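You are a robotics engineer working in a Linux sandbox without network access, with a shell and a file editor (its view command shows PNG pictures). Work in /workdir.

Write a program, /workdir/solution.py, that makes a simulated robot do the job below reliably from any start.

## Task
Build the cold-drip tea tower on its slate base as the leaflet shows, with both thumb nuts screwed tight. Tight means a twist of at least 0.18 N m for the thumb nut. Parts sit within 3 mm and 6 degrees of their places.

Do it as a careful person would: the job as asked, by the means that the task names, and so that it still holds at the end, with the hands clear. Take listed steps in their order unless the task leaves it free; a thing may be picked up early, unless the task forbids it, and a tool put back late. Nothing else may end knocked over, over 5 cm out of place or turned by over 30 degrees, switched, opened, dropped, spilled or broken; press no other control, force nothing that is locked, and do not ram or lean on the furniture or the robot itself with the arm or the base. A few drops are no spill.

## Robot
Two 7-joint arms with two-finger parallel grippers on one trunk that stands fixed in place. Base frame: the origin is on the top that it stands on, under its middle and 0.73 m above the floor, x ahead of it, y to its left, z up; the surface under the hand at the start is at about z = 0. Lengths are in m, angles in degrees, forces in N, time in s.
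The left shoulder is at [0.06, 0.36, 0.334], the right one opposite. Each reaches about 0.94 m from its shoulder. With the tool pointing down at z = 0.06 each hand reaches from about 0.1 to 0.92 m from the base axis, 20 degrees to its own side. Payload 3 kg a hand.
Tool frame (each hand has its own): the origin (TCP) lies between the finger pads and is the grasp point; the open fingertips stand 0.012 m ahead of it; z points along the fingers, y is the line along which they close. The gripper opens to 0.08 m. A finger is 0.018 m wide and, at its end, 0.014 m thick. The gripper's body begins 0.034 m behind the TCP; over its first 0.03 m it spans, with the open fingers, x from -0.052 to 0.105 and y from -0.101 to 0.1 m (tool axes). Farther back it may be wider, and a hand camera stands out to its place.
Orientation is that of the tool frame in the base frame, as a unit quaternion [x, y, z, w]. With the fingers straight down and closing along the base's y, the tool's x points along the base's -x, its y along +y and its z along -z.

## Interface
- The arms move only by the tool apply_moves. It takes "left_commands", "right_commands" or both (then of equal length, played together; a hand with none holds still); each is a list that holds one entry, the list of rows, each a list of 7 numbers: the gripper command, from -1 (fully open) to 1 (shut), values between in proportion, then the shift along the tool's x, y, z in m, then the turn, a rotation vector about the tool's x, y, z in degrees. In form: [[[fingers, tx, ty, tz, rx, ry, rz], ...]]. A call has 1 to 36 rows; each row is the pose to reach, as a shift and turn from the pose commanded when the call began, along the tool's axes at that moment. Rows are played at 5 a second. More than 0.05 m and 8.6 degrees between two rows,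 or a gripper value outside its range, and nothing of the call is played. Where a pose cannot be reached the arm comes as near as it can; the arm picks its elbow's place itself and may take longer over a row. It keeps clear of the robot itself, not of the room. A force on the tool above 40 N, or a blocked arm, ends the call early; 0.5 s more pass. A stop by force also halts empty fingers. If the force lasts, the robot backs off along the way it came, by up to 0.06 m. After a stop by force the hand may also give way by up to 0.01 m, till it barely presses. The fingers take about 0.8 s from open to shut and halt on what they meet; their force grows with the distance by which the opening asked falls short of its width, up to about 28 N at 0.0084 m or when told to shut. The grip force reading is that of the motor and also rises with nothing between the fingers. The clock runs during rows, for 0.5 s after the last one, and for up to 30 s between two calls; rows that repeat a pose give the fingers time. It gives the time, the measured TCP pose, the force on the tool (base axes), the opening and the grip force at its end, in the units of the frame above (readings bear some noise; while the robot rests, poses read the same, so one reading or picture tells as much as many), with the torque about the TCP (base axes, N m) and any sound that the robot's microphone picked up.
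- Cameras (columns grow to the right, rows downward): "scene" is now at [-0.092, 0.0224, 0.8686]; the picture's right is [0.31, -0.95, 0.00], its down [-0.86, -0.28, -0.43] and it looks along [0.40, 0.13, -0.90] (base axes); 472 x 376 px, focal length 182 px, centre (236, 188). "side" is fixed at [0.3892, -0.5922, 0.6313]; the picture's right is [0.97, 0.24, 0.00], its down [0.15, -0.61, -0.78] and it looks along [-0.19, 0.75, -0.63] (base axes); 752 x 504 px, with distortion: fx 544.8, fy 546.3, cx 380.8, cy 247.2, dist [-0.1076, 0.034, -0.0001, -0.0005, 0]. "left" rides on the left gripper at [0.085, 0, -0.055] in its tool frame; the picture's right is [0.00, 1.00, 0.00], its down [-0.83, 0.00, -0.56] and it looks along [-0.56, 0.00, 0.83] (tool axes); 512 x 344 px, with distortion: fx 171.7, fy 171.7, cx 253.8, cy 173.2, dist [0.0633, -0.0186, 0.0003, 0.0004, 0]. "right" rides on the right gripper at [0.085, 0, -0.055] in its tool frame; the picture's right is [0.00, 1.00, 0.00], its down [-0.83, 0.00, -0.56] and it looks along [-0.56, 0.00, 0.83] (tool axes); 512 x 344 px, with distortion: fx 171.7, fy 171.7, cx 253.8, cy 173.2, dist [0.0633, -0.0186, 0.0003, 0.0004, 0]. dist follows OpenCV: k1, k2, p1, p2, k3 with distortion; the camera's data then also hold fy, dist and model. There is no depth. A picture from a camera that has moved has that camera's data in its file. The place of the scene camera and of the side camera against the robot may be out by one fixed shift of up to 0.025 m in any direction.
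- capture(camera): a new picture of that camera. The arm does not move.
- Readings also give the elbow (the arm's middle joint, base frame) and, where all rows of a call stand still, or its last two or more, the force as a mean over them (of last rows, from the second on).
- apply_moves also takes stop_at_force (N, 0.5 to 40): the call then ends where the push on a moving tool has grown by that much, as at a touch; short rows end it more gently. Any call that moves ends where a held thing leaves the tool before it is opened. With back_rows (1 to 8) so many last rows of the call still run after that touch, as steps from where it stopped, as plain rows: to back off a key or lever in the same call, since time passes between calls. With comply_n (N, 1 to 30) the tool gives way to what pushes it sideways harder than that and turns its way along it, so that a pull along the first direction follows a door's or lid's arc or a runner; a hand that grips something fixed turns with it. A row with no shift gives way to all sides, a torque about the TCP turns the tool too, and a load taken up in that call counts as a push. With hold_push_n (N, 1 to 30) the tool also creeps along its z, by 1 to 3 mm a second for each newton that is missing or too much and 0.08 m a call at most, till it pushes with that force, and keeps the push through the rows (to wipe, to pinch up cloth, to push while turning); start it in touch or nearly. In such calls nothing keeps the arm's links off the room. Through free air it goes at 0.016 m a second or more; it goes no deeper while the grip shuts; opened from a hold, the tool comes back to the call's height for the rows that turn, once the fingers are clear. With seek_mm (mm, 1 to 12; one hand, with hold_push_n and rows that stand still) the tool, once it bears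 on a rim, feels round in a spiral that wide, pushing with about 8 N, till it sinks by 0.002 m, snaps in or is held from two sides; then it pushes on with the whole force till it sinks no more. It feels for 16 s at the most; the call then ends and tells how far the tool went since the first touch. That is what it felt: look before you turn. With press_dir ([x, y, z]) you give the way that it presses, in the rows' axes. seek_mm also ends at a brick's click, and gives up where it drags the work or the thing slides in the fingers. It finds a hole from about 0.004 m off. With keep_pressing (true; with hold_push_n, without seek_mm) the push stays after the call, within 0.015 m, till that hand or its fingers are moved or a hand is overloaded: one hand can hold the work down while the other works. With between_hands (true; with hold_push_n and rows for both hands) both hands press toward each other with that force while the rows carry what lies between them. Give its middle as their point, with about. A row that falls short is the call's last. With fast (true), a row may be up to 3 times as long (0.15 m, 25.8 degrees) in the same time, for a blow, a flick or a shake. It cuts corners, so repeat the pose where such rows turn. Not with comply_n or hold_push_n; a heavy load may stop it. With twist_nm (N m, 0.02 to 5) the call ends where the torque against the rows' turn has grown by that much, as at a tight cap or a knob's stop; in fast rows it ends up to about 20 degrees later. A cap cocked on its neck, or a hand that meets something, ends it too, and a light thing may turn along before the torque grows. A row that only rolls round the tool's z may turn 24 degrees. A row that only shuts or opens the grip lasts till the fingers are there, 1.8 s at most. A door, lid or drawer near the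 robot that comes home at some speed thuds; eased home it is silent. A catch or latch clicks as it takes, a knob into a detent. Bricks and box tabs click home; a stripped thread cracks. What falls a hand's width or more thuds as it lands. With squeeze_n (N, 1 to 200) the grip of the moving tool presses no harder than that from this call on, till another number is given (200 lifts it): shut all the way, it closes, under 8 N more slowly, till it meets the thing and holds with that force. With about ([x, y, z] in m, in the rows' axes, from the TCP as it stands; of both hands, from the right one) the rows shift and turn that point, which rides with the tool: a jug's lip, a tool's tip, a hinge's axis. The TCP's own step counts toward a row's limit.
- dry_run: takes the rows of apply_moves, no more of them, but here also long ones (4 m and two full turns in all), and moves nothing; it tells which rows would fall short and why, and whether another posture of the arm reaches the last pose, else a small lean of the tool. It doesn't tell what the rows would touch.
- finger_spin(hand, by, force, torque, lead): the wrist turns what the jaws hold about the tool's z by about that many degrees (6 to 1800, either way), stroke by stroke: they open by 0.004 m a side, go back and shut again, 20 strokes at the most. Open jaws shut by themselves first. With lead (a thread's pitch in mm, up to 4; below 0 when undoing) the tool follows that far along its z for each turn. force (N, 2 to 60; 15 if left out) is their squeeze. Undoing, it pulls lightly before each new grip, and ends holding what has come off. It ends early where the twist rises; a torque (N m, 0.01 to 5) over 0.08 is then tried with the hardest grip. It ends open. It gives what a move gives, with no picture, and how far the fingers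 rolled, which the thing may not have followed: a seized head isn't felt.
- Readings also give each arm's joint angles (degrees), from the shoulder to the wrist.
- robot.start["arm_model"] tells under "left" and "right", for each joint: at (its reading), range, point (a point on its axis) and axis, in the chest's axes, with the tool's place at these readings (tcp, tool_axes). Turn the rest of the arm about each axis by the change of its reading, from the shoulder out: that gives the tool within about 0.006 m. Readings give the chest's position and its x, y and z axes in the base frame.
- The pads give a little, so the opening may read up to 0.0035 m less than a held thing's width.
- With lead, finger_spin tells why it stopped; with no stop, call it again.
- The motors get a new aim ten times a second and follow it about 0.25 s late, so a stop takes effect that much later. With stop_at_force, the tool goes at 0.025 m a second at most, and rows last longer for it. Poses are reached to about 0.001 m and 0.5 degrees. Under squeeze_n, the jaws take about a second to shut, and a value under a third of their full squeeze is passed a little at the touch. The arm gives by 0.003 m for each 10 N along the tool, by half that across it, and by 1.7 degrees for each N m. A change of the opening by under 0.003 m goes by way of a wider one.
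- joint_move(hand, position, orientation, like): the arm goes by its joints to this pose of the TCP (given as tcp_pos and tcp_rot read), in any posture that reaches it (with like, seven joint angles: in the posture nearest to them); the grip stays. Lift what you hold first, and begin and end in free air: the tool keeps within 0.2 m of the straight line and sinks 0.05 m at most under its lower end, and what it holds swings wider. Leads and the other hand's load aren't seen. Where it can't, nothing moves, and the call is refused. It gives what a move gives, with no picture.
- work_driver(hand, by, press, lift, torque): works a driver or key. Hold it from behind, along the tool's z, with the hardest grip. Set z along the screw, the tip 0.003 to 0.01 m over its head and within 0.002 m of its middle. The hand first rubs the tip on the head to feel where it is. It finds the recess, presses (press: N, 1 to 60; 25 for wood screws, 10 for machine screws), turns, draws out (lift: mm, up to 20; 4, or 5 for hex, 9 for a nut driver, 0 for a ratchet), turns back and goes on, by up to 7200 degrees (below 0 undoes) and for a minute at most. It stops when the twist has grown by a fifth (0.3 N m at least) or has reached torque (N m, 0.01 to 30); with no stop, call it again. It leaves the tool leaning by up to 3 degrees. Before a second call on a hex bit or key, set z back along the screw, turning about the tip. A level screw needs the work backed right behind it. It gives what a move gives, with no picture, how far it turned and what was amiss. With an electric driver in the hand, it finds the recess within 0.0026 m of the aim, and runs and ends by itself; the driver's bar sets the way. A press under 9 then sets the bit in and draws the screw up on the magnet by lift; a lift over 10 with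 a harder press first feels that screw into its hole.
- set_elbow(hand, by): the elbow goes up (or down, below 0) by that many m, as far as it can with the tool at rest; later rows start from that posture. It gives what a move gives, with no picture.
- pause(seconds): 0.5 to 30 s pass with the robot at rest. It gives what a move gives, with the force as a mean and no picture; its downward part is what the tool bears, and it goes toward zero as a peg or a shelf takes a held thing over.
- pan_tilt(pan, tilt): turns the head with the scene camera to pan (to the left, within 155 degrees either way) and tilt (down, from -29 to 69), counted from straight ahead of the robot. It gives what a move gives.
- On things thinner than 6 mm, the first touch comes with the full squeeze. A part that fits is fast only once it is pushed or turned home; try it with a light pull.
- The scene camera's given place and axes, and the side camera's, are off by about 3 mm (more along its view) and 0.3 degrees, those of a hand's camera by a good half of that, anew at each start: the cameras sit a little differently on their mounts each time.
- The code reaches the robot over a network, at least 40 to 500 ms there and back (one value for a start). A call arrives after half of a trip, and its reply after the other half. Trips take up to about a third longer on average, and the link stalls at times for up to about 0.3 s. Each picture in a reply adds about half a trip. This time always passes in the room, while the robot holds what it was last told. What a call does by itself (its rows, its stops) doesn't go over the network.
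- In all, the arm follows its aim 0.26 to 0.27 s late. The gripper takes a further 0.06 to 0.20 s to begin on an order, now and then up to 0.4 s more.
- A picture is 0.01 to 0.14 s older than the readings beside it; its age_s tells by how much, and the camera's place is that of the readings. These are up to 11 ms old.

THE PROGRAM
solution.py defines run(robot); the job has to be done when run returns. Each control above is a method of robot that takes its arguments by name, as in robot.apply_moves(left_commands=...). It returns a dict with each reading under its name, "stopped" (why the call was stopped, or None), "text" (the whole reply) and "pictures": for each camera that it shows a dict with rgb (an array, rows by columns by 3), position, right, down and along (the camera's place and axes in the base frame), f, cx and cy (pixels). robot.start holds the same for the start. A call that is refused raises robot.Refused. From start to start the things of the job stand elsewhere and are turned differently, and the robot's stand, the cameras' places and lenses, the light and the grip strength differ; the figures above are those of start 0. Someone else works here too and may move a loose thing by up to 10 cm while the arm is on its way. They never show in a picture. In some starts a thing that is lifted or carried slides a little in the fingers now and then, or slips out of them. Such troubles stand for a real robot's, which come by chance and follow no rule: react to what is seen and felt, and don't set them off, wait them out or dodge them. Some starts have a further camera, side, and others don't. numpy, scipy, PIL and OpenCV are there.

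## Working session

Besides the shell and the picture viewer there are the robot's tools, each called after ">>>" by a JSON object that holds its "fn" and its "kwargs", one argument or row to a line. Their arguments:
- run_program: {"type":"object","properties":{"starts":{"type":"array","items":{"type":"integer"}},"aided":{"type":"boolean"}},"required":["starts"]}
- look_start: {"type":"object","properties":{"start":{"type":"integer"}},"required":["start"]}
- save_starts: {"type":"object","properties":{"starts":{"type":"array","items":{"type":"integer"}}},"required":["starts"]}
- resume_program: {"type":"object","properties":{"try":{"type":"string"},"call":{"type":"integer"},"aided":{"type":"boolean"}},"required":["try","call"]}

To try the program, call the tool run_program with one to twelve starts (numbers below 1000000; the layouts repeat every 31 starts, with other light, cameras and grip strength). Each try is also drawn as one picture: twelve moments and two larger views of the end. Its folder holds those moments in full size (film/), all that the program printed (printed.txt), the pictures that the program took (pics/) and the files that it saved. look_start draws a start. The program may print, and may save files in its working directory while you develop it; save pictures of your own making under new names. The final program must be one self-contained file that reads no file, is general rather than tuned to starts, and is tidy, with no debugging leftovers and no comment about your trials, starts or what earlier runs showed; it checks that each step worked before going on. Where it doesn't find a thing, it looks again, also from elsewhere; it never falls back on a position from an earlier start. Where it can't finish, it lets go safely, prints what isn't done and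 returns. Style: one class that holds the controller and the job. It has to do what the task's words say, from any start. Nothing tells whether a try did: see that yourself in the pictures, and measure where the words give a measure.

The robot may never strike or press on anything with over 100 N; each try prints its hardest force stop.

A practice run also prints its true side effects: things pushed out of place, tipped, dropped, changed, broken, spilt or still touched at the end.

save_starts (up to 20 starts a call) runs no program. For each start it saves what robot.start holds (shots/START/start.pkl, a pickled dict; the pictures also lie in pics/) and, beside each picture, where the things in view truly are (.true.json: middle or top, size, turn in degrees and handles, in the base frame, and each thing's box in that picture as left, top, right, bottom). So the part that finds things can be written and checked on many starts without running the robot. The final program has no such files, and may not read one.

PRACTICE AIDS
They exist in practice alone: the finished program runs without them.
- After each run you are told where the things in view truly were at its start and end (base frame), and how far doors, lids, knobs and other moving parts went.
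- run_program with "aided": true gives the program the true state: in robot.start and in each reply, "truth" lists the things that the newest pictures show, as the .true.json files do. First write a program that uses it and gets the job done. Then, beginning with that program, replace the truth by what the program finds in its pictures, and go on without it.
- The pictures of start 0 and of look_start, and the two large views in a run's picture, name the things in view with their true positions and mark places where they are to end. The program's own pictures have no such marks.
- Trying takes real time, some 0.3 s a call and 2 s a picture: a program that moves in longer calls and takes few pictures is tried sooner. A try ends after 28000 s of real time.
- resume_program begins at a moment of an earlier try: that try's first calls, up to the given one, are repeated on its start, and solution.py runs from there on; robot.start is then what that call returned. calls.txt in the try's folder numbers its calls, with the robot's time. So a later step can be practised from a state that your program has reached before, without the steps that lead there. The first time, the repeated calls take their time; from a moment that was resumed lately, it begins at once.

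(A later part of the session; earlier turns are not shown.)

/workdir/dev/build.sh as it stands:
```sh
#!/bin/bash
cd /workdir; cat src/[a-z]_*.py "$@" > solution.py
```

```bash
cd /workdir && cat src/f_world.py
```

```text
    # ------------------------------------------------------------------ what stands where

    def standing(self, spot, foot=0.0):
        """The place (origin, axes) of an upright thing at a spot (x, y, yaw)."""
        return np.array([spot[0], spot[1], foot]), self.turn("z", np.radians(spot[2]))

    def resting(self, kind, tilt, spot):
        """The place of a part that rests on the table at a tilt, with its middle over a spot."""
        axes = self.turn("z", np.radians(spot[2])) @ self.turn("y", np.radians(tilt))
        return np.array([*spot[:2], self.waist(kind, tilt)]) - PARTS[kind][1] / 2 * axes[:, 2], axes

    @staticmethod
    def waist(kind, tilt):
        """The height of a resting part's middle."""
        return RESTS[kind][tilt][0] / 1000 if tilt else PARTS[kind][1] / 2

    def spot_of(self, place):
        return np.array([*place[0][:2], self.yaw_and_lean(place[1])[0]])

    def seat(self, along):
        """The spot that lies so far along the base from its middle."""
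        return self.base + along * self.turn("z", np.radians(self.base[2]))[:, 0]

    def bulk(self, kind, spot, foot=0.0, tilt=0):
        radius, height = PARTS[kind][:2]
        if tilt % 180:
            return [(*spot, max(height / 2, radius), radius, 0, foot, foot + self.waist(kind, tilt) + radius)]
        return [(*spot, 0, 0, radius, foot, foot + height)] + [(*spot, .07, 0, .017, foot, foot + height)] * (kind == "yoke")

    def fixtures(self):
        """The wall, the next table, the leaflet as a stack of slabs, and the base with all that is on it."""
        solids = [(0.3, -1.1, 0, 0.6, 0.5, 0, 0, 0.2), (1.29 if self.leaflet is None else self.leaflet[0] + 0.62, 0, 0, 0.5, 2, 0, 0, 2)]
        if self.leaflet is None:
            return solids + [(.64 + .28 * z, .1, 0, .15 - .28 * z, .45, 0, 0, z + .0265) for z in np.arange(.1, .26, .0265)]
        x, y, yaw = self.leaflet
        solids += [(x + .28 * z, y, yaw, .0965 - .28 * z, .22, 0, 0, z + .0265) for z in np.arange(0, .26, .0265)]
        if self.base is not None:
            solids += [(*self.base, .1, .06, 0, 0, .02)] + [(*self.seat(along), 0, 0, .004, 0, .139) for along in (-.07, .07)]
            for kind, along, _, foot in self.built:
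                solids += self.bulk(kind, self.seat(along), foot)
        return solids

    def top(self):
        """The height of the tallest thing that is known to be near the robot."""
        return max([0.14] + [foot + PARTS[kind][1] for kind, *_, foot in self.built])

    def clutter(self, *but):
        return [solid for part in self.loose if not any(part is other for other in but)
                for solid in self.bulk(part["kind"], part["spot"], 0, part["tilt"])]

    def taken(self, *but):
        """Where a loose part cannot be: the room of all other things."""
        hidden = [(*self.leaflet + (.15, 0, 0), .2, .21, 0, 0, .1), (-.05, 0, 0, .05, 0, .075, 0, .1)]
        return self.stand() + self.fixtures() + self.clutter(*but) + hidden

    def missing(self, kind):
        """How many parts of a kind are neither built in nor known to be on the table."""
        return sum(step[0] == kind for step in STEPS[len(self.built):]) - sum(part["kind"] == kind for part in self.loose)

    def forget(self, part):
        self.loose = [other for other in self.loose if other is not part]

    def lose(self, part, how):
        """Leaves it to the next survey to find a part that may have fallen over."""
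        self.forget(part)
        self.upset.add(part["kind"])
        raise RuntimeError(f"the {part['kind']} {how}")

    def parking(self, hand):
        """Where the idle hand waits: so far round that its shoulder's housing is turned away from the work."""
        yaw = 128 * SIDE[hand]
        return SHOULDER[hand] + self.turn("z", np.radians(yaw)) @ (0.64, 0, 0.02), yaw

    def surroundings(self, hand, *but):
        """All that the hand could meet while the other one is parked."""
        other = HANDS[hand == "left"]
        point, yaw = self.parking(other)
        parked = self.posture(other, point[None], np.array([yaw]), np.zeros(1))[0]
        return self.robot_solids(hand, parked) + self.fixtures() + self.clutter(*but)

    # ------------------------------------------------------------------ getting about

    def give_up(self, hand, point, rot):
        """Keeps later plans away from a pose that the hand could not get to."""
        self.barred.append((hand, point, rot))
        raise RuntimeError(f"the {hand} hand did not get through")

    def swing(self, hand, point, rot, joints):
        """Moves by the joints to a pose in a posture; returns whether the robot could."""
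        try:
            self.call("joint_move", hand=hand, position=point.tolist(), like=np.degrees(joints).tolist(),
                      orientation=Rotation.from_matrix(rot).as_quat().tolist())
        except self.robot.Refused:
            return False
        self.check_grip(hand)
        return True

    def straighten(self, hand):
        """Brings the elbow back upright in small steps, with the tool at rest."""
        point, rot = self.order[hand]
        yaw, lean = self.yaw_and_lean(rot)
        goal, room = self.posture(hand, point[None], np.array([yaw]), np.array([lean]))
        steps = max(int(np.abs(goal[0] - self.joints(hand)).max() / 0.7 + 0.5), 1) if room[0] > 0 else 0
        for joints in np.linspace(self.joints(hand), goal[0], steps + 1)[1:]:
            if not self.swing(hand, point, rot, joints):
                break
        if self.gap(self.pose(hand), self.order[hand]) > 0.0025:
            self.order[hand] = self.pose(hand)

    def leg(self, hand, point, yaw, lean):
        """Tries to get to the pose over the top of anything that may stand on the table; returns whether it did."""
        ceiling = 0.14 if self.base is None else 0.08
        solids = self.robot_solids(hand) + self.fixtures() + [(.3, .1, 0, .45, .6, 0, 0, ceiling)]
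        way = self.route(hand, point, yaw, lean, solids)
        stopped = self.play(hand, way + way[-1:] * 2) if way else "not there"
        self.note("leg", point, yaw, lean, way and len(way), stopped)
        if stopped not in (None, "not there"):
            raise RuntimeError(f"the {hand} hand was held up: {stopped}")
        if not stopped:
            self.order[hand] = way[-1]
        self.straighten(hand)
        return not stopped

    def come_out(self, hand, point, yaw, lean):
        """Goes to a free place high over the table, on the side of a pose that is hard to get to or away from."""
        bearing = np.clip(self.bearing(hand, point), -55, 55)
        yaw, lean = bearing + self.twist(hand, point, yaw), np.clip(lean, 0, 35)
        point = SHOULDER[hand] + self.turn("z", np.radians(bearing)) @ (0.42, 0, 0.09)
        if not self.leg(hand, point, yaw, lean):
            # From above the tower, the robot may be left to find the way by its joints.
            self.rise(hand, max(0.42 - self.pose(hand)[0][2], 0))
            if self.pose(hand)[0][2] > self.top() + 0.06 + 0.08 * bool(self.held):
                self.swing(hand, point, self.attitude(yaw, lean), self.posture(hand, point[None], np.array([yaw]), np.array([lean]))[0][0])
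                self.order[hand] = self.pose(hand)

    def travel(self, hand, point, yaw, lean=0.0):
        """Goes to the pose, by a detour if need be."""
        start = self.order[hand][0], *self.yaw_and_lean(self.order[hand][1])
        for detour in (None, None, start, (point, yaw, lean)):
            if detour:
                self.come_out(hand, *detour)
            if self.leg(hand, point, yaw, lean):
                return
        self.give_up(hand, point, self.attitude(yaw, lean))

    def park(self, hand):
        point, yaw = self.parking(hand)
        if np.linalg.norm(self.pose(hand)[0] - point) > 0.03:
            self.travel(hand, point, yaw)

    def use(self, hand):
        self.park(HANDS[hand == "left"])

    def settle(self, hand, point, rot):
        """Goes straight to the pose."""
        for _ in range(2):
            stopped = self.slide(hand, point, rot, 0.015)
            if stopped not in (None, "not there"):
                raise RuntimeError(f"the {hand} hand was held up: {stopped}")
            if self.gap(self.pose(hand), (point, rot)) < 0.0025:
                return
        self.give_up(hand, point, rot)

    def rise(self, hand, by):
        stopped = by and self.slide(hand, self.order[hand][0] + by * UP, step=0.015)
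        if stopped and stopped != "not there":
            raise RuntimeError(f"the {hand} hand was held up: {stopped}")

    def grip(self, hand, opening, **options):
        self.opening[hand] = opening
        self.play(hand, [self.order[hand]], **options)

    # ------------------------------------------------------------------ looking

    def view(self, hand):
        picture = self.call("capture", camera=hand)["pictures"][hand]
        return self.develop(hand, picture, self.pose(hand), self.state[hand + "_grip_width"])

    def view_from(self, hand, eye, yaw, lean, target):
        """A list with a picture of the target, from as near to the asked place as the arm can go; empty if it can't."""
        out, swing, leans = (grid.ravel() for grid in np.meshgrid(np.arange(-.15, .16, .05), np.arange(-60, 61, 20),
                                                                  (0, 10, 22, 34, 46)))
        eyes = eye + np.outer(out, self.turn("z", np.radians(self.bearing(hand, eye)))[:, 0])
        rots = self.attitude(yaw + swing, leans)
        points = eyes - rots @ CAMERA[0]
        rays = (target - eyes) / np.linalg.norm(target - eyes, axis=1, keepdims=True)
        aside = np.degrees(np.arccos(np.clip((rays * (rots @ CAMERA[1])).sum(1), -1, 1)))
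        joints, room = self.posture(hand, points, yaw + swing, leans)
        gaps = self.clearance(hand, joints, self.surroundings(hand), 0.08)
        cost = 300 * np.abs(out) + 0.5 * np.abs(swing) + 0.3 * np.abs(leans - lean) + 2 * np.maximum(aside - 26, 0)
        cost[(room < 5) | (gaps < 0.03) | (aside > 40)] = np.inf
        best = np.argmin(cost)
        if np.isinf(cost[best]):
            return []
        self.use(hand)
        self.opening[hand] = 0.08
        dip = max(0.125 - points[best, 2], 0)
        try:
            self.travel(hand, points[best] + dip * UP, yaw + swing[best], leans[best])
        except RuntimeError:
            return []
        self.rise(hand, -dip)
        view = self.view(hand)
        self.rise(hand, dip)
        return [view]

    def overview(self, hand, shift=0.0):
        views = []
        for x, y, yaw in SURVEY[hand]:
            views += self.view_from(hand, np.array([x - shift, y + shift, 0.42]), yaw + 500 * shift, 34, np.array([x, y, 0]))
        return views

    def close_views(self, target, height):
        """Two pictures of a point from different sides and from that height over it, or else from higher up."""
        views = []
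        hands = sorted(HANDS, key=lambda hand: abs(np.linalg.norm((target - SHOULDER[hand])[:2]) - 0.5))
        for z, hand, swing in ((height + more, hand, swing) for more in (0, 0.04, 0.1) for hand in hands for swing in (-50, 50)):
            if len(views) < 2:
                yaw = self.bearing(hand, target) + swing
                views += self.view_from(hand, target + self.turn("z", np.radians(yaw)) @ (-0.35 * z, 0, z), yaw, 10, target)
        return views

    def take_stock(self, views):
        """Looks for the leaflet, the base and the parts that are missing; returns whether all are now known."""
        if self.leaflet is None:
            score, spot = self.search(SIGNS["leaflet"], views, (.45, .8, -.35, .55))[0]
            if score < 0.4:
                return False
            self.leaflet = spot
        if self.base is None:
            score, spot = self.search(SIGNS["base"], views, TABLE, self.stand() + self.fixtures())[0]
            if score < 0.5:
                return False
            self.base = self.spot_of(self.fit(SHAPES["base"], self.standing(spot), views, FLAT * 5)[0])
        for kind in PARTS:
            decoys = [(*spot, 0, 0, 0.01, 0, 0.01) for what, spot in self.decoys if what == kind]
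            for _ in range(self.missing(kind)):
                tilts = [0] + [tilt for tilt in RESTS.get(kind, ()) if kind in self.upset and (kind, tilt) in SIGNS]
                window = WHOLE_TABLE if kind in self.upset else TABLE
                score, spot, tilt = max(((*self.search(self.looks(SIGNS, kind, tilt), views, window, self.taken() + decoys)[0], tilt)
                                         for tilt in tilts), key=lambda item: item[0])
                self.note("stock", kind, tilt, score, spot)
                if score > 0.4:
                    self.loose.append(dict(kind=kind, spot=spot, tilt=tilt, unsure=kind in self.upset))
        return not any(self.missing(kind) for kind in PARTS)

    @staticmethod
    def looks(table, kind, tilt):
        return table.get((kind, tilt), table[kind])

    def survey(self):
        """Looks over the table, and again from elsewhere while something is missing."""
        views = []
        for shift in (0, 0.06, -0.06):
            for hand in HANDS:
                views += self.overview(hand, shift)
            if views and self.take_stock(views):
                return
            self.decoys = self.decoys if shift == 0 else []
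            self.upset |= {kind for kind in PARTS if shift and self.missing(kind)}
        if self.base is None:
            raise RuntimeError("the slate base and the leaflet were not both found")

    def calibrate(self, hand):
        """Learns how the hand's camera sits on its mount, from pictures of the base out of three directions."""
        views, middle = [], np.array([*self.base[:2], 0.02])
        for swing, height, lean in ((-90, 0.28, 10), (0, 0.22, 0), (90, 0.28, 10)):
            yaw = self.bearing(hand, middle) + swing
            views += self.view_from(hand, middle + self.turn("z", np.radians(yaw)) @ (-0.04, 0, height), yaw, lean, middle)
        if views:
            self.find_base(views)
            place, _ = self.fit(SHAPES["base"], self.standing(self.base), views, FLAT + STEADY, calibrate=True)
            self.base = self.spot_of(place)

    def tower(self):
        """The shape of the base with all that is on it."""
        shape = {colour: list(drums) for colour, drums in SHAPES["base"].items()}
        for kind, along, _, level in self.built:
            for colour, drums in SHAPES[kind].items():
                shape.setdefault(colour, []).extend(np.add(drums, 1000 * np.array([along, 0, 0, 0, level, level])))
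        return shape

    def past_load(self, view):
        """The view without what the held part hides."""
        if not self.held:
            return view
        origin, axes = self.joined(view["tool"], self.held["place"])
        free = view["free"].copy()
        for *_, half_x, half_y, radius, foot, top in self.bulk(self.held["part"]["kind"], np.zeros(3)):
            corners = np.vstack([self.loop(0, half_x, half_y, radius + 0.001, 40) + z * UP for z in (foot, top)])
            cv2.fillConvexPoly(free, cv2.convexHull(np.round(self.project(view, origin + corners @ axes.T)).astype(np.int32)), 0)
        return dict(view, free=free)

    def find_base(self, views, close=False):
        """Brings the base's spot up to date, also if it has been moved; from close up, the hand may hide it."""
        shape, views = self.tower(), [self.past_load(view) for view in views]
        place, met = self.fit(shape, self.standing(self.base), views, FLAT)
        if met < 0.3:
            x, y, yaw = self.base
            spot = self.search(SIGNS["base"], views, (x - .13, x + .13, y - .13, y + .13))[0][1]
            spot[2] = yaw + (spot[2] - yaw + 90) % 180 - 90
            other, better = self.fit(shape, self.standing(spot), views, FLAT * 5, (9, 5, 2.5, 2))
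            if better > met + 0.1:
                place, met = other, better
        self.note("basemet", met)
        if met > 0.2:
            self.base = self.spot_of(place)
        elif not close:
            raise RuntimeError("the base is not where it was")

    def match(self, kind, tilt, spot, views):
        """Fits a part that rests at a tilt near a spot; returns the share of its outline that is met, and its spot."""
        middle, slack = PARTS[kind][1] / 2 * UP, FLAT * (2, 2, 0, 0, 0, 8 if tilt else 2)
        (origin, axes), met = self.fit(self.looks(SHAPES, kind, tilt), self.resting(kind, tilt, spot), views, slack,
                                       (8, 5) * bool(tilt) + (5, 2.5, 2), pivot=middle, level=True)
        return met, self.spot_of((origin + axes @ middle, axes))

    def find(self, part, views):
        """Brings a loose part's spot up to date; returns whether the pictures show it."""
        kind, tilt, (x, y, yaw) = part["kind"], part["tilt"], part["spot"]
        for reach in (0.012, 0.13):
            found = self.search(self.looks(SIGNS, kind, tilt), views, (x - reach, x + reach, y - reach, y + reach), self.taken(part))
            fits = []
            for score, spot in found + [(0, part["spot"].copy())]:
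                spot[2] = yaw + (spot[2] - yaw + 90) % 180 - 90 if kind == "yoke" else yaw
                fits.append((*self.match(kind, tilt, spot, views), score))
            met, spot, score = max(fits, key=lambda item: item[0] + 0.1 * item[2])
            self.note("seen", kind, reach, met, score)
            if met > (0.25 if score > 0.35 else 0.28 if np.hypot(spot[0] - x, spot[1] - y) < 0.006 else 0.5):
                part["spot"] = spot
                return True
        return False

    def how_it_lies(self, part, views):
        """The best fit of a part at any tilt, as (merit, tilt, spot)."""
        kind, (x, y, _) = part["kind"], part["spot"]
        fits = [(0, 0, part["spot"])]
        for tilt in (0, *RESTS.get(kind, ())):
            signs = self.looks(SIGNS, kind, tilt)
            for score, spot in self.search(signs, views, (x - .07, x + .07, y - .07, y + .07), self.taken(part),
                                           4 if len(signs[1]) > 1 else 1):
                for yaw in range(0, 360, 30) if tilt % 180 and len(signs[1]) == 1 else spot[2:]:
                    met, fitted = self.match(kind, tilt, (*spot[:2], yaw), views)
                    self.note("lies", kind, tilt, met, score, fitted)
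                    fits.append((met * score, tilt, fitted))
        merit, tilt, spot = max(fits, key=lambda item: item[0])
        if kind == "thumb nut" and tilt != 90:
            # Its outline is much the same either way up, but upside down it shows its dark hole.
            rings = np.array([self.loop(0, 0, 0, radius, 16) + (*spot[:2], PARTS[kind][1]) for radius in (0.003, 0.0072)])
            inner, outer = np.prod([self.sample(view["rgb"], self.project(view, rings)).mean((1, 2)) for view in views], axis=0)
            self.note("hole", (inner / outer) ** (1 / len(views)))
            tilt = 180 if inner < 0.58 ** len(views) * outer else 0
        return merit, tilt, spot

    def examine(self, part):
        """Looks closely at a part that may have fallen over."""
        views = self.close_views(np.array([*part["spot"][:2], 0.02]), 0.08 + PARTS[part["kind"]][1])
        if views:
            merit, tilt, spot = self.how_it_lies(part, views)
            if merit < 0.15:
                self.decoys.append((part["kind"], part["spot"]))
                self.lose(part, "is not where it seemed to be")
            part.update(tilt=tilt, spot=spot, unsure=False)
```

```bash
cd /workdir && cat dev/res.sh dev/m_two.py dev/lg.sh; grep -n "lowered" runs/040_start117/log.txt | cut -c1-120 | head -50
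```

```text
#!/bin/bash
# res.sh run mark main.py : build with the state of that mark
cd /workdir; python3 - "$@" <<'P'
import sys,pickle,base64
m=pickle.load(open(f'/workdir/runs/{sys.argv[1]}/marks.pkl','rb')); print(sorted(m))
open('/workdir/tmp/state.py','w').write(f"STATE = {base64.b64encode(m[int(sys.argv[2])])!r}\n")
P
shift 2; dev/build.sh dev/harness.py "$@" tmp/state.py
class Main(Dev):
    def main(s):
        n = len(s.built)
        for _ in range(4):
            if len(s.built) == n: s.add(STEPS[n])
#!/bin/bash
# lg.sh run from to : compact log
sed -E "s/ T \[[^]]*\]//; s/'stop_at_force'/saf/; s/, the force on the tool changed.*/ TOUCH/; s/\{'(left|right) hand out of reach, approached as far as the arm can'/{OOR/; s/, /,/g" /workdir/runs/$1/log.txt | awk -v a=${2:-0} -v b=${3:-99999} '($1+0>=a && $1+0<=b && $1 ~ /^[0-9]+$/) || ($1 !~ /^[0-9]+$/ && b==99999)' | grep -v -E " PIC | MISS " | cut -c1-${W:-190}
```

```bash
cd /workdir && cat dev/harness.py; cat src/e_vision.py | head -80
```

```text
import pickle, time, contextlib, traceback, base64
NAME = {'slate base': 'base', 'globe lid': 'lid'}
def mm(v): return np.round(np.array(v, float) * 1000, 1).tolist()
class Dev(TeaTower):
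    KEEP = ('opening', 'load', 'mount', 'leaflet', 'base', 'loose', 'built', 'held', 'barred', 'decoys', 'upset')
    def __init__(s, robot):
        super().__init__(robot); s.shots = []; s.n = 0; s.marks = {}; s.tag = ''; s.seen = {}; s.f = open('log.txt', 'w', buffering=1)
    def say(s, *a): print(f"{s.n:4d} {s.state['t']:6.1f}", *a, file=s.f)
    def call(s, control, **a):
        r = super().call(control, **a); s.n += 1
        if control in ('capture',): return r
        h = a.get('hand') or ('left' if 'left_commands' in a else 'right' if 'right_commands' in a else None)
        if h is None: s.say(control, a, r.get('left_mean force'), r.get('right_mean force')); return r
        st = s.state; p, R = s.pose(h); rows = a.get(h + '_commands', [[]])[0]
        opts = {k: v for k, v in a.items() if 'commands' not in k and k not in ('hand', 'position', 'orientation', 'like')}
        extra = {k: v for k, v in r.items() if k not in s.robot.start and 'joints allow' not in k and 'mean force' not in k and not k.startswith('stopped')}
        s.say('   ', h[0], control if not rows else f'{len(rows)}r', opts or '', 'p', mm(p), np.round(s.yaw_and_lean(R), 1).tolist(), 'F', st[h + '_force'], 'T', st[h + '_ft_torque'],
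              'w', st[h + '_grip_width'], st[h + '_gripper_force'], 'q', np.round(st[h + '_joint angles']).astype(int).tolist(), (r['stopped'] or '')[:95], extra or '')
        return r
    def play(s, hand, poses, **o):
        r = super().play(hand, poses, **o)
        if not r: s.say('MISS', len(poses), mm(s.pose(hand)[0] - poses[-1][0]), np.round(Rotation.from_matrix(s.pose(hand)[1] @ poses[-1][1].T).as_rotvec(degrees=True), 2).tolist())
        return r
    def view(s, hand):
        v = super().view(hand); d = dict(s.state['pictures'][hand])
        who = [f.name for f in traceback.extract_stack()[-5:-1]]
        d.update(cam=hand, tag=who[-1], who=who, truth=s.state.get('truth'), n=s.n, t=s.state['t'], step=len(s.built), rgb=cv2.imencode('.png', d['rgb'])[1],
                 belief=pickle.loads(pickle.dumps({k: getattr(s, k) for k in s.KEEP})))
        for t in d['truth'] or []: s.seen[t['name'], t['tilt'] > 3] = t
        for h in HANDS: d[h + '_pose'] = s.pose(h); d[h + '_w'] = s.state[h + '_grip_width']
        s.say('PIC', len(s.shots), hand, d['tag']); s.shots.append(d); return v
    def true(s, kind, near):
        ts = [t for t in s.state.get('truth') or [] if NAME.get(t['name'], t['name']) == kind]
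        return min(ts, key=lambda t: np.linalg.norm(np.array(t['centre'][:2]) - near[:2])) if ts else None
    def err(s, kind, spot):
        t = s.true(kind, spot)
        if t is None: return ''
        return f"err {mm(spot[:2] - t['centre'][:2])}" + (f" {(spot[2] - t['yaw'] + 90) % 180 - 90:.1f}" if kind in ('base', 'yoke') else '') + f" z {t['foot_top_z']} tilt {t['tilt']}"
    def find_base(s, views, **k):
        super().find_base(views, **k); s.say('BASE', np.round(s.base, 4).tolist(), s.err('base', s.base))
    def find(s, part, views):
        old = part['spot'].copy(); r = super().find(part, views); s.say('FIND', part['kind'], r, 'moved', mm(part['spot'][:2] - old[:2]), s.err(part['kind'], part['spot'])); return r
    def take_stock(s, views):
        r = super().take_stock(views); s.say('STOCK missing', r, 'leaflet', s.leaflet, 'base', s.base, [(p['kind'], mm(p['spot'][:2]), p['tilt']) for p in s.loose]); return r
    def calibrate(s, hand):
        super().calibrate(hand); s.say('CAL', hand, mm(s.mount[hand]), s.err('base', s.base))
    def examine(s, part):
        super().examine(part); s.say('EXAMINED', part['kind'], part['tilt'], part['spot'], s.err(part['kind'], part['spot']))
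    def mark(s, name):
        s.marks[s.n] = pickle.dumps({k: getattr(s, k) for k in s.KEEP}); s.say('MARK', name)
    def add(s, step):
        s.mark(f'===== {step}'); return super().add(step)
    def take_bearings(s):
        s.mark('recover'); s.seen = {}; super().take_bearings(); s.say('TRUTH', [(t['name'], t['centre'], t['tilt']) for t in s.seen.values() if t['tilt'] > 3])
    def screw(s, *a):
        s.mark('screw'); return super().screw(*a)
    def note(s, what, *a):
        if what == 'plan':
            p = a[2]; s.say('PLAN', p['hand'], 'lean', p['lean'], 'yaws', p['pick_yaw'], p.get('put_yaw'), 'relay', p['relay'] and [p['relay'][k] for k in ('spot', 'tilt', 'lean', 'yaw')], 'at', mm(a[1]['spot'][:2]), a[1]['tilt'])
        elif what == 'hold':
            k = s.held['part']['kind']; pl = s.joined(s.pose(s.held['hand']), s.held['place']); mid = pl[0] + pl[1][:, 2] * PARTS[k][1] / 2
            t = s.true(k, mid)
            s.say('HOLD', k, 'met %.2f' % a[0], 'change', mm(a[1][0]), np.round(Rotation.from_matrix(a[1][1]).as_rotvec(degrees=True), 1).tolist(),
                  t and f"err {mm(mid - t['centre'])} tilt {t['tilt']}")
        elif what == 'placed':
            k, along, _, rest = s.built[-1]; t = s.true(k, s.seat(along)); b = s.true('base', s.base)
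            if t and b:
                u = np.array([np.cos(np.radians(b['yaw'])), np.sin(np.radians(b['yaw']))]); u *= np.sign(u @ s.turn('z', np.radians(s.base[2]))[:2, 0])
                s.say('PLACED', k, mm(np.array(t['centre'][:2]) - b['centre'][:2] - along * u), t['foot_top_z'], 'tilt', t['tilt'], 'yaw', t['yaw'], b['yaw'])
        else: s.say(what.upper(), *[np.round(x, 4) if isinstance(x, (float, np.ndarray)) else x for x in a])
    def main(s): s.run()
def run(robot):
    np.set_printoptions(suppress=True, linewidth=200, precision=4)
    s = Main(robot); t0 = time.process_time()
    if STATE: s.__dict__.update(pickle.loads(base64.b64decode(STATE)))
    try: s.main()
    except Exception as e: s.say('EXC', traceback.format_exc()); print('EXC', repr(e))
    print('built', len(s.built), 'cpu', round(time.process_time() - t0))
    pickle.dump(s.shots, open('shots.pkl', 'wb')); pickle.dump(s.marks, open('marks.pkl', 'wb'))
STATE = None
Main = Dev

    # ------------------------------------------------------------------ pictures

    def project(self, view, points, mount=None):
        """Pixels of points in the base frame, allowing for how the camera sits on its mount."""
        mount = self.mount[view["hand"]] if mount is None else mount
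        axes = cv2.Rodrigues(mount[3:])[0] @ np.array([view["right"], view["down"], view["along"]])
        local = (points @ axes.T - (axes @ view["position"] + mount[:3])).astype(points.dtype)
        depth = np.maximum(local[..., 2], 1e-4)
        x, y = local[..., 0] / depth, local[..., 1] / depth
        k1, k2, p1, p2, _ = map(float, view["dist"])
        square = np.minimum(x * x + y * y, 4.4)
        scale = 1 + square * (k1 + k2 * square) + 2 * np.clip(p1 * y + p2 * x, -0.01, 0.01)
        return np.stack([(x * scale + p2 * square) * view["f"] + view["cx"] - 0.5,
                         (y * scale + p1 * square) * view["fy"] + view["cy"] - 0.5], -1)

    @staticmethod
    def sample(image, pixels):
        """The image's values at an (n, m, 2) array of pixels; zero outside it."""
        return cv2.remap(image, np.clip(pixels, -9, 9999).astype(np.float32), None, cv2.INTER_LINEAR)

    def develop(self, hand, picture, tool, opening):
        """Adds to a picture what the hand leaves free of it and how well each pixel matches each colour."""
        view = dict(picture, hand=hand, tool=tool, rgb=picture["rgb"].astype(np.float32))
        free = np.ones(view["rgb"].shape[:2], np.float32)
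        for corners in HAND_HULLS:
            for side in (-1, 1):
                local = np.array([(x * half, side * (y + opening / 2), z) for half, y, z in corners for x in (-1, 1)])
                pixels = self.project(view, tool[0] + local @ tool[1].T)
                cv2.fillConvexPoly(free, cv2.convexHull(np.round(pixels).astype(np.int32)), 0)
        free[int(self.project(view, tool[0] + tool[1] @ PALM_EDGE)[1]):] = 0
        view["free"] = cv2.erode(free, np.ones((3, 3)), borderValue=0)

        logs = np.log(cv2.GaussianBlur(view["rgb"], (0, 0), 0.6) + 6)
        tints = np.dstack([logs[..., 0] - logs[..., 1], logs[..., 2] - logs[..., 1], logs.mean(2)])
        spots = self.project(view, np.stack(np.meshgrid(np.arange(0, .56, .005), np.arange(-.42, .62, .005), 0.0), -1)[:, :, 0])
        ground = self.sample(tints, spots)[self.sample(view["free"], spots) > 0.9]
        ground = ground if len(ground) > 200 else tints[free > 0]
        greenish = ground[(ground[:, 0] < -0.03) & (ground[:, 1] < -0.06)]
        tints -= np.median(greenish if len(greenish) > 50 else ground, axis=0)
        groove = cv2.morphologyEx(tints[..., 2], cv2.MORPH_BLACKHAT, np.ones((23, 23)))
        bare = (np.abs(tints[..., 0] - 0.01) < 0.06) & (np.abs(tints[..., 1] + 0.06) < 0.12) & (groove < 0.2) & (free > 0)
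        bare = cv2.erode(bare.astype(np.float32), np.ones((3, 3)))[..., None]
        table = cv2.stackBlur(bare * tints, (61, 61)) / (cv2.stackBlur(bare, (61, 61))[..., None] + 0.01)
        red, blue, light = np.moveaxis(tints - table, 2, 0)

        def above(values, low, high):
            return np.clip((values - low) / (high - low), 0, 1)

        neutral = above(blue + 0.5 * red, 0.07, 0.15) * above(red, -0.03, 0.03) * above(red, 0.27, 0.2)
        colours = {
            "wood": above(red, 0.15, 0.3) * above(red + 0.5 * blue, 0.04, 0.14),
            "brass": above(blue, -0.12, -0.3) * above(red, 0.06, 0.14) * above(red + 0.5 * blue, 0.22, 0.12),
            "cork": above(red, 0.07, 0.15) * above(blue, 0.06, 0) * above(blue, -0.45, -0.3) * above(red, 0.42, 0.32),
            "green": above(red, -0.06, -0.2) * above(blue, 0.04, -0.02),
            "blue": above(blue - red, 0.12, 0.3) * above(red, 0.03, -0.03) * above(blue, 0.02, 0.1),
            "grey": neutral * above(light, 0.1, -0.1),
            "white": neutral * above(light, 0, 0.2),
            "pale": above(red, 0.04, 0.09) * above(red, 0.3, 0.22) * above(blue, -0.06, 0),
            "dark": above(groove, 0.1, 0.6),
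            "edge": above(cv2.morphologyEx(tints[..., 2], cv2.MORPH_GRADIENT, np.ones((3, 3))), 0.05, 0.16),
            "table": above(np.abs(red), 0.11, 0.06) * above(blue, 0.1, 0.05) * above(blue, -0.3, -0.2),
        }
        colours["solid"] = np.maximum(colours["grey"], np.maximum(colours["brass"], above(light, -0.7, -1.1)))
        view["colours"] = {name: (image * view["free"]).astype(np.float32) for name, image in colours.items()}
        return view

    def likeness(self, loops, views, spots):
        """How much the pictures look like a thing's loops at each of the spots (x, y, yaw)."""
        cos, sin = (f(np.radians(spots[:, 2:])).astype(np.float32) for f in (np.cos, np.sin))
        product, shown = np.ones((len(views), len(spots))), np.ones((len(views), len(spots)))
        for colour, share, *sizes in loops:
            x, half_x, half_y, radius, height = np.array(sizes[:5]) / 1000
            loop = self.loop(0, half_x, half_y, radius, int(6 + 250 * (radius + half_x + half_y)))
            loop = (loop @ self.turn("y", np.radians(sum(sizes[5:]))).T + (x, 0, height)).astype(np.float32)
            points = np.empty((len(spots), len(loop), 3), np.float32)
            points[..., 0] = spots[:, :1] + cos * loop[:, 0] - sin * loop[:, 1]
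            points[..., 1] = spots[:, 1:2] + sin * loop[:, 0] + cos * loop[:, 1]
            points[..., 2] = loop[:, 2]
            for i, view in enumerate(views):
```

```bash
cd /workdir && cat dev/f.sh; for r in 117 123 93 120; do echo == $r; grep -E "MARK ===== \('yoke|LOWERED|SETBACK" runs/040_start$r/log.txt | awk '/yoke/{f=1} f' | head -34 | cut -c1-70 | awk '{printf "%s | ", $0} END{print ""}' | sed -E 's/ +/ /g; s/LOWERED//g'; done
```

```text
#!/bin/bash
grep -E " (l|r) [0-9]+r |LOWERED|HOLD|SLID|SETB" /workdir/runs/$1/log.txt | awk -v a=$2 -v b=$3 '$1>=a && $1<=b' | sed -E "s/^ *([0-9]+) +[0-9.]+ +/\1 /; s/'stop_at_force'/saf/; s/, /,/g; s/ q \[[^]]*\]//; s/stopped in row ([0-9]+).*/STOP \1/" | cut -c1-150; echo
== 117
 133 303.3 MARK ===== ('yoke', 0, 0.139, 0.11) | 152 334.5  0.0205 [0. 0. 0.] | 158 340.3  0.0289 [0.9186 0.6827 0. ] | 163 345.4  0.0294 [-1.2519 1.0415 0. ] | 168 350.7  0.0286 [-0.0852 1.3558 0.5 ] | 173 355.9  0.0282 [-0.2483 0.3692 -0.5 ] | 181 365.6  0.014 [ 0.1471 -0.3044 0.5 ] | 187 371.3  0.0277 [1.0856 0.2324 0.5 ] | 192 376.9  0.0287 [-1.0852 0.5897 0.5 ] | 197 382.2  0.0289 [0.0817 0.9041 1. ] | 202 387.5  0.0289 [-0.0815 -0.0825 0. ] | 207 392.7  0.0288 [ 0.3133 -0.7562 1. ] | 212 397.9  0.0291 [-0.3142 1.5775 0. ] | 217 403.1  0.029 [2.2522 0.5451 0.5 ] | 222 408.4  0.0293 [-2.252 0.2765 0.5 ] | 227 413.7  0.0276 [-1.1819 -0.6104 1. ] | 232 419.0  0.0288 [1.1829 1.4311 0. ] | 237 424.2  0.0287 [ 2.0238 -0.8361 0. ] | 242 429.4  0.0294 [-2.0221 1.66 1. ] | 247 434.6  0.029 [ 3.2556 -0.1292 0.5 ] | 252 439.7  0.03 [-3.2554 0.9505 0.5 ] | 257 444.9  0.029 [0.3596 2.5812 1.5 ] | 262 450.3  0.0288 [-0.3595 -1.7596 -0.5 ] | 267 455.7  0.0287 [1.9363 2.3216 0.5 ] | 272 460.9  0.0287 [-1.9388 -1.4973 0.5 ] | 277 466.1  0.0291 [ 1.2201 -2.0206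 0.5 ] | 282 471.3  0.0293 [-1.2198 2.8422 0.5 ] | 283 472.2 SETBACK the yoke did not go in | 321 583.1 MARK ===== ('yoke', 0, 0.139, 0.11) | 360 689.2  0.028 [0. 0. 0.] | 367 699.1  -0.0004 [ 1.0853 -0.1794 0. ] | 390 735.0  0.0003 [0. 0. 0.] | 449 989.4 SETBACK the thumb nut slipped out of the fingers | 522 1145.2 SETBACK the thumb nut slipped out of the fingers | 
== 123
 132 297.2 MARK ===== ('yoke', 0, 0.139, 0.11) | 151 329.3  0.029 [0. 0. 0.] | 156 334.5  0.0284 [1.0943 0.1119 0. ] | 161 339.8  0.0286 [-1.0944 -0.1111 0. ] | 166 345.0  0.0285 [-0.0507 0.4974 0.5 ] | 171 350.2  0.0291 [ 0.0511 -0.4974 -0.5 ] | 176 355.4  0.0296 [ 0.6092 -1.0435 0.5 ] | 181 360.4  0.0288 [-0.6097 1.0432 -0.5 ] | 186 365.7  0.0292 [2.1383 0.7196 0. ] | 191 370.9  0.0277 [-2.1381 -0.7201 0. ] | 196 376.3  0.0288 [-0.8731 -1.2952 0.5 ] | 201 381.4  0.0289 [ 0.8719 1.296 -0.5 ] | 206 386.4  0.0293 [ 2.2798 -0.6726 -0.5 ] | 211 391.6  0.0287 [-2.2812 0.6679 0.5 ] | 216 396.9  0.0291 [3.2833 0.3317 0. ] | 221 402.1  0.0284 [-3.2827 -0.3373 0. ] | 226 407.5  0.0276 [-0.2249 2.1885 1. ] | 234 416.9  0.019 [ 0.2249 -2.1885 -1. ] | 240 422.6  0.0289 [ 1.3657 -2.1392 -1. ] | 248 431.9  0.0219 [-0.8228 -2.3638 -1. ] | 256 441.0  0.0218 [ 0.2199 -1.7532 -0.5 ] | 261 446.5  0.027 [ 0.3226 -2.7479 -1.5 ] | 266 452.4  0.0223 [ 0.8808 -3.2939 -0.5 ] | 271 458.3  0.0245 [-0.3387 -1.2075 -1.5 ] | 279 467.1  0.0288 [ 2.4088 -1.5288 -1. ] | 284 472.2  0.0294 [-1.8656 -2.9741 -1. ] | 289 477.5  0.0282 [-0.5991 -3.5476 -0.5 ] | 294 482.6  0.0288 [ 1.1441 -0.9551 -1.5 ] | 299 487.8  0.0294 [ 2.5523 -2.9193 -1.5 ] | 304 492.9  0.0293 [-2.0099 -1.5827 -0.5 ] | 309 498.0  0.0294 [ 3.5539 -1.9124 -1. ] | 314 503.1  0.0293 [-3.0112 -2.5898 -1. ] | 319 508.4  0.0293 [ 0.0446 -0.0623 0. ] | 324 513.6  0.0293 [ 0.4938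 -4.4393 -2. ] | 
== 93
 136 345.3 MARK ===== ('yoke', 0, 0.139, 0.11) | 155 377.8  0.0279 [0. 0. 0.] | 160 384.1  0.0286 [1.0054 0.4463 0. ] | 165 390.5  0.0287 [-1.0057 -0.4456 0. ] | 170 396.7  0.0294 [-0.203 0.4569 0.5 ] | 178 408.2  0.0129 [ 0.1966 -0.4597 -0.5 ] | 184 415.5  0.0299 [ 0.8745 0.3267 -0.5 ] | 189 421.9  0.0295 [-1.1408 -0.5557 -0.5 ] | 194 428.1  0.0291 [-0.3348 0.342 0. ] | 200 435.7  0.026 [ 0.0698 -0.5725 -1. ] | 205 442.0  0.0286 [ 0.769 -0.9197 0. ] | 210 448.2  0.0292 [-1.0352 0.6881 -1. ] | 215 454.5  0.0293 [ 1.6758 1.2334 -0.5 ] | 220 460.8  0.0283 [-1.9395 -1.4666 -0.5 ] | 225 467.2  0.0296 [-0.5685 -1.6154 0. ] | 230 473.5  0.0295 [ 0.2966 1.3865 -1. ] | 235 479.7  0.0303 [ 2.2432 -0.047 -1. ] | 240 485.8  0.0286 [-2.5087 -0.1847 0. ] | 245 492.1  0.0295 [ 2.8844 1.2213 -0.5 ] | 250 498.2  0.0293 [-3.1598 -1.4295 -0.5 ] | 255 504.4  0.0287 [-1.0209 1.8974 0.5 ] | 260 510.8  0.0288 [ 0.7542 -2.1287 -1.5 ] | 265 517.0  0.0292 [ 0.4403 2.5439 -0.5 ] | 270 523.3  0.0288 [-0.7026 -2.7753 -0.5 ] | 275 529.6  0.0299 [ 2.2211 -1.479 -0.5 ] | 280 535.6  0.0299 [-2.4869 1.2478 -0.5 ] | 281 536.7 SETBACK the yoke did not go in | 320 655.8 MARK ===== ('yoke', 0, 0.139, 0.11) | 359 769.9  0.0284 [0. 0. 0.] | 364 776.2  0.0287 [1.0061 0.4447 0. ] | 369 782.5  0.0285 [-1.0058 -0.4455 0. ] | 374 788.8  0.0298 [-0.2033 0.4568 0.5 ] | 381 799.3  0.0003 [ 0.2021 -0.4573 -0.5 ] | 403 835.3  0.0002 [0. 0. 0.] | 
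== 120
 194 448.7 MARK ===== ('yoke', 0, 0.139, 0.11) | 219 509.3  0.0289 [0. 0. 0.] | 224 514.1  0.0263 [ 0.9716 -0.5157 0. ] | 229 518.6  0.0292 [-0.9722 0.5147 0. ] | 234 523.3  0.0281 [0.2347 0.4415 0.5 ] | 239 527.8  0.0294 [-0.2343 -0.4417 -0.5 ] | 244 532.4  0.0288 [-0.0735 -1.2061 0.5 ] | 249 537.4  0.0257 [ 0.0741 1.206 -0.5 ] | 255 542.3  0.0283 [ 0.7427 0.4664 -0.5 ] | 260 546.7  0.0292 [-1.2008 1.4972 -0.5 ] | 265 551.9  0.0223 [0.0047 1.4226 0. ] | 270 556.6  0.028 [-0.4637 0.539 -1. ] | 275 561.3  0.0283 [-0.3033 -0.2252 0. ] | 280 565.9  0.0287 [-0.1555 2.1869 -1. ] | 285 570.4  0.0293 [ 1.9486 0.3927 -0.5 ] | 290 574.9  0.0288 [-2.4077 1.5689 -0.5 ] | 295 579.4  0.0296 [-1.6758 0.3906 0. ] | 300 584.0  0.0287 [ 1.2162 1.5724 -1. ] | 305 588.5  0.0286 [ 1.2934 -0.8442 -1. ] | 310 593.1  0.0289 [-1.7517 2.8065 0. ] | 315 597.7  0.0289 [ 2.6851 -0.5667 -0.5 ] | 320 602.2  0.0289 [-3.1432 2.5302 -0.5 ] | 325 606.9  0.0292 [0.7978 2.9262 0.5 ] | 330 611.3  0.0287 [-1.2654 -0.96 -1.5 ] | 335 615.9  0.0286 [ 2.2139 2.1764 -0.5 ] | 340 620.6  0.0291 [-2.6744 -0.212 -0.5 ] | 345 625.2  0.0281 [ 0.1519 -1.7126 -0.5 ] | 350 629.6  0.0288 [-0.6155 3.6736 -0.5 ] | 351 630.5 SETBACK the yoke did not go in | 384 709.2 MARK ===== ('yoke', 0, 0.139, 0.11) | 418 783.5  0.0282 [0. 0. 0.] | 423 788.3  0.0272 [ 0.9715 -0.5159 0. ] | 428 792.8  0.0292 [-0.9724 0.5142 0. ] | 435 801.4  -0.0005 [0.2339 0.4419 0.5 ] | 
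```

```bash
cd /workdir && dev/f.sh 040_start117 145 156; dev/f.sh 040_start117 174 184; dev/f.sh 040_start123 228 258; dev/f.sh 040_start93 172 180;  dev/f.sh 040_start120 260 266
```

```text
145 r 26r  p [253.1,46.3,180.4] [-9.6,-0.0] F [-0.7,-0.1,-0.5] T [-0.02,0.01,-0.01] w 0.0141 28.6  
147 HOLD yoke met 0.73 change [0.4,-0.3,-0.2] [0.2,0.0,0.1] err [-0.2,0.2,0.2] tilt 0
148 r 1r  p [252.9,47.1,179.1] [-9.1,0.2] F [-0.4,-0.2,-0.4] T [0.01,0.04,0.0] w 0.0141 29.3  
149 r 2r  p [253.0,47.1,160.8] [-9.1,0.2] F [0.3,-0.5,-0.9] T [-0.04,-0.01,-0.01] w 0.0141 28.7  
150 HOLD yoke met 0.70 change [0.1,0.2,0.4] [0.3,0.1,-0.1] err [-0.9,0.8,-0.2] tilt 0
151 r 1r  p [253.5,47.0,159.6] [-9.1,0.2] F [-0.2,-0.4,-0.6] T [-0.03,0.01,0.0] w 0.0141 29.0  
152 r 8r {saf: 2} p [252.7,48.1,144.1] [-9.1,0.2] F [0.3,0.5,-0.9] T [0.03,0.01,-0.03] w 0.0141 28.6 STOP 8
152 LOWERED 0.0205 [0. 0. 0.]
153 HOLD yoke met 0.74 change [-0.3,-0.0,-0.4] [-0.1,-0.2,0.1] err [-1.3,0.6,0.5] tilt 0
154 r 2r  p [252.3,48.0,161.3] [-9.1,0.2] F [1.3,-0.2,-0.6] T [-0.01,-0.02,0.02] w 0.0141 29.3  
155 r 1r  p [252.4,46.6,161.0] [-9.2,-0.2] F [-0.4,-0.6,-0.3] T [-0.02,0.0,0.0] w 0.0141 28.9  
156 HOLD yoke met 0.73 change [-0.0,0.1,0.3] [0.1,0.1,0.1] err [-0.2,0.1,0.0] tilt 1

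174 r 1r  p [252.7,47.9,162.4] [-9.4,-0.1] F [-0.4,-0.4,0.0] T [0.01,0.0,-0.03] w 0.0141 29.0  
175 r 1r  p [252.3,49.0,163.0] [-9.4,-0.1] F [-1.2,-0.6,0.2] T [-0.01,-0.05,0.0] w 0.0141 28.8  
176 HOLD yoke met 0.73 change [0.1,-0.2,0.2] [-0.0,-0.1,-0.0] err [-0.3,0.3,-0.0] tilt 1
177 r 1r  p [252.7,47.2,162.1] [-9.1,-0.2] F [0.0,-0.3,0.2] T [-0.01,-0.03,0.0] w 0.0141 28.9  
178 r 8r {saf: 2} p [253.1,48.0,145.8] [-9.1,-0.2] F [0.6,0.3,-0.4] T [-0.06,0.04,-0.01] w 0.0141 29.2  
179 r 4r {saf: 10} p [253.1,48.3,137.9] [-9.1,-0.2] F [0.7,-0.4,-0.2] T [-0.01,0.01,0.03] w 0.0141 29.1 STOP 4
180 r 11r {saf: 4} p [253.0,48.3,137.9] [-9.1,-0.2] F [0.1,0.5,1.2] T [0.05,0.15,0.06] w 0.0141 28.9 STOP 3
181 r 10r {saf: 4} p [253.1,48.1,137.9] [-9.1,-0.2] F [0.2,0.1,1.1] T [0.01,0.06,-0.01] w 0.0141 29.0 STOP 2
181 LOWERED 0.014 [ 0.1471 -0.3044  0.5   ]
182 HOLD yoke met 0.71 change [0.0,0.3,-0.5] [-0.1,-0.1,0.0] err [-0.7,0.6,0.0] tilt 0
183 r 2r  p [252.9,47.8,160.3] [-9.1,-0.2] F [-0.6,0.8,-0.5] T [0.02,0.02,-0.03] w 0.0141 28.9  
184 r 1r  p [252.8,47.6,161.2] [-9.1,-0.2] F [0.4,0.6,-0.2] T [-0.03,0.03,0.01] w 0.0141 29.0  

228 r 1r  p [240.5,108.9,160.7] [6.4,0.0] F [-0.2,-0.5,-1.1] T [-0.01,0.0,0.01] w 0.0136 36.0  
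229 HOLD yoke met 0.54 change [0.9,0.4,-0.8] [-0.2,-2.3,2.0] err [-0.1,-1.6,1.2] tilt 2
230 r 1r  p [240.6,107.1,159.6] [5.4,0.0] F [-0.1,-0.4,-0.7] T [0.01,0.03,0.0] w 0.0136 36.2  
231 r 8r {saf: 2} p [240.6,107.1,155.8] [5.5,0.0] F [-0.2,-0.4,-0.4] T [0.03,-0.02,0.01] w 0.0136 35.3 STOP 4
232 r 7r {saf: 10} p [240.3,106.4,142.3] [5.0,0.5] F [-0.1,0.1,1.1] T [-0.02,0.06,0.01] w 0.0141 35.8 STOP 7
233 r 13r {saf: 4} p [240.4,106.4,142.4] [5.0,0.4] F [1.2,-0.4,0.5] T [-0.01,0.04,-0.04] w 0.0141 35.6 STOP 3
234 r 13r {saf: 4} p [240.4,106.4,142.5] [5.0,0.2] F [1.3,0.5,1.7] T [-0.01,0.23,0.0] w 0.0141 36.0 STOP 2
234 LOWERED 0.019 [ 0.2249 -2.1885 -1.    ]
235 HOLD yoke met 0.33 change [1.2,-0.3,-0.5] [-1.7,6.9,-1.2] err [-0.0,-1.2,0.0] tilt 8
236 r 2r  p [240.1,107.2,160.8] [5.0,-0.1] F [1.1,0.3,0.2] T [-0.02,-0.02,-0.03] w 0.0141 35.6  
237 r 1r  p [240.2,106.9,160.3] [5.5,-0.1] F [0.1,-1.4,0.1] T [0.01,0.02,-0.06] w 0.0141 36.4  
238 HOLD yoke met 0.35 change [1.3,-0.2,-0.4] [-1.8,7.2,1.0] err [0.1,-0.6,-0.4] tilt 8
239 r 1r  p [241.2,107.1,158.6] [5.4,-0.2] F [-1.3,-1.3,-0.1] T [-0.06,-0.03,-0.1] w 0.0141 35.9  
240 r 8r {saf: 2} p [240.6,106.1,152.6] [5.5,-0.1] F [-1.0,-0.7,-1.0] T [0.0,-0.01,-0.03] w 0.0141 36.0 STOP 5
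240 LOWERED 0.0289 [ 1.3657 -2.1392 -1.    ]
241 r 1r  p [239.8,106.3,161.2] [5.5,-0.1] F [-0.2,0.4,-0.9] T [-0.04,0.01,-0.04] w 0.0141 36.5  
242 r 1r  p [239.8,106.3,161.0] [5.5,-0.1] F [0.5,0.7,-0.2] T [0.03,-0.01,0.0] w 0.0141 35.5  
243 HOLD yoke met 0.36 change [1.0,-0.3,-0.4] [-1.4,7.1,1.1] err [-0.3,-1.2,0.3] tilt 8
244 r 1r  p [239.8,106.2,161.0] [5.5,-0.1] F [-0.6,0.3,-0.3] T [0.02,0.0,0.01] w 0.0141 36.0  
245 r 8r {saf: 2} p [239.8,105.8,156.3] [5.6,-0.1] F [-0.1,0.5,-1.2] T [0.01,-0.02,0.03] w 0.0141 35.8 STOP 5
246 r 7r {saf: 10} p [239.3,106.3,145.5] [5.4,-0.3] F [0.9,-0.1,1.2] T [-0.03,0.03,-0.03] w 0.0141 35.9 STOP 5
247 r 14r {saf: 4} p [239.3,106.2,145.5] [5.4,-0.3] F [0.7,0.0,0.5] T [-0.01,0.02,0.02] w 0.0141 35.8 STOP 3
248 r 14r {saf: 4} p [239.3,106.2,145.5] [5.4,-0.3] F [0.1,0.4,0.4] T [-0.02,0.06,0.0] w 0.0141 36.4 STOP 2
248 LOWERED 0.0219 [-0.8228 -2.3638 -1.    ]
249 r 2r  p [239.2,105.9,160.3] [5.4,-0.5] F [-0.2,0.3,0.5] T [0.01,-0.02,0.03] w 0.0141 35.6  
250 r 1r  p [239.6,105.4,160.0] [5.5,-0.0] F [-0.8,1.0,-0.2] T [0.06,-0.02,0.07] w 0.0141 35.9  
251 HOLD yoke met 0.34 change [2.7,-0.0,-1.4] [-1.4,5.7,1.8] err [-0.5,-1.1,0.1] tilt 7
252 r 1r  p [239.7,106.5,159.2] [5.6,-0.0] F [0.4,-0.7,-0.2] T [0.02,0.0,-0.05] w 0.0141 35.8  
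253 r 8r {saf: 2} p [240.0,106.7,155.7] [5.6,-0.0] F [0.6,-0.7,0.2] T [0.01,0.0,-0.05] w 0.0141 35.9 STOP 4
254 r 7r {saf: 10} p [239.7,107.1,145.7] [5.3,-0.0] F [0.0,0.3,0.3] T [0.0,-0.01,-0.05] w 0.0141 36.0 STOP 5
255 r 14r {saf: 4} p [239.6,106.6,145.7] [5.7,-0.0] F [-0.3,-0.4,1.6] T [-0.07,0.02,-0.1] w 0.0141 36.1 STOP 2
256 r 14r {saf: 4} p [239.6,106.7,145.7] [5.7,-0.0] F [-0.5,-1.5,0.6] T [-0.03,0.02,-0.14] w 0.0141 35.9 STOP 2
256 LOWERED 0.0218 [ 0.2199 -1.7532 -0.5   ]
257 r 2r  p [239.6,108.3,160.9] [5.8,-0.1] F [0.6,1.0,-0.5] T [-0.01,0.0,0.0] w 0.0141 35.5  
258 r 1r  p [240.2,107.3,160.4] [5.4,0.3] F [-0.9,0.4,-0.9] T [0.02,0.02,0.0] w 0.0141 35.4  

172 r 1r  p [299.1,179.9,160.1] [25.0,1.2] F [-1.2,-0.3,-1.0] T [0.03,0.03,0.02] w 0.0139 31.7  
173 HOLD yoke met 0.62 change [0.1,0.2,-0.2] [-0.0,-0.1,-0.1] err [0.2,-0.9,1.1] tilt 0
174 r 1r  p [300.1,180.3,158.7] [25.0,1.2] F [-0.2,-0.4,-0.3] T [0.01,0.02,0.01] w 0.0139 31.7  
175 r 8r {saf: 2} p [300.1,180.3,144.8] [24.8,1.2] F [-0.7,0.0,0.0] T [-0.01,-0.01,-0.04] w 0.0139 32.1  
176 r 4r {saf: 10} p [300.2,180.2,136.6] [24.8,1.3] F [-0.7,-0.7,0.3] T [0.01,0.02,0.0] w 0.014 32.3 STOP 4
177 r 10r {saf: 4} p [300.2,180.1,136.5] [24.8,1.2] F [-0.3,-0.4,0.0] T [0.02,-0.01,-0.07] w 0.014 32.4 STOP 3
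178 r 10r {saf: 4} p [300.1,180.0,136.1] [25.0,1.2] F [0.4,-1.4,-0.6] T [0.01,0.01,-0.03] w 0.014 31.9 STOP 3
178 LOWERED 0.0129 [ 0.1966 -0.4597 -0.5   ]
179 HOLD yoke met 0.68 change [0.1,0.0,0.4] [-0.2,-0.8,-0.1] err [0.2,-0.6,-0.1] tilt 1
180 r 2r  p [300.7,182.3,160.0] [25.0,1.2] F [-0.1,-0.6,-0.1] T [-0.03,0.02,0.0] w 0.0139 31.6  

260 l 8r {saf: 2} p [246.1,211.4,156.8] [-34.5,32.3] F [-0.6,0.0,0.1] T [0.0,0.0,-0.01] w 0.0142 39.6 STOP 5
260 LOWERED 0.0292 [-1.2008  1.4972 -0.5   ]
261 l 1r  p [246.0,211.7,164.3] [-34.5,32.5] F [0.1,1.0,-1.3] T [-0.01,0.03,-0.05] w 0.0142 38.9  
262 l 1r  p [246.9,212.0,165.2] [-34.5,32.5] F [-0.1,-0.3,-0.6] T [-0.02,0.0,0.02] w 0.0142 39.2  
263 HOLD yoke met 0.87 change [-0.7,0.4,0.1] [0.5,0.4,0.1] err [-0.3,-0.5,-0.6] tilt 0
264 l 1r  p [247.8,212.5,163.9] [-33.6,32.2] F [-0.1,-0.1,-1.2] T [-0.01,0.0,0.01] w 0.0142 39.0  
265 l 8r {saf: 2} p [248.5,211.7,150.2] [-33.8,32.1] F [-0.2,-0.7,0.3] T [0.02,0.01,0.02] w 0.0142 39.5 STOP 8
265 LOWERED 0.0223 [0.0047 1.4226 0.    ]
266 l 1r  p [248.8,212.1,167.1] [-33.8,32.1] F [0.4,-0.1,-0.7] T [-0.02,0.02,0.0] w 0.0142 38.6  
```

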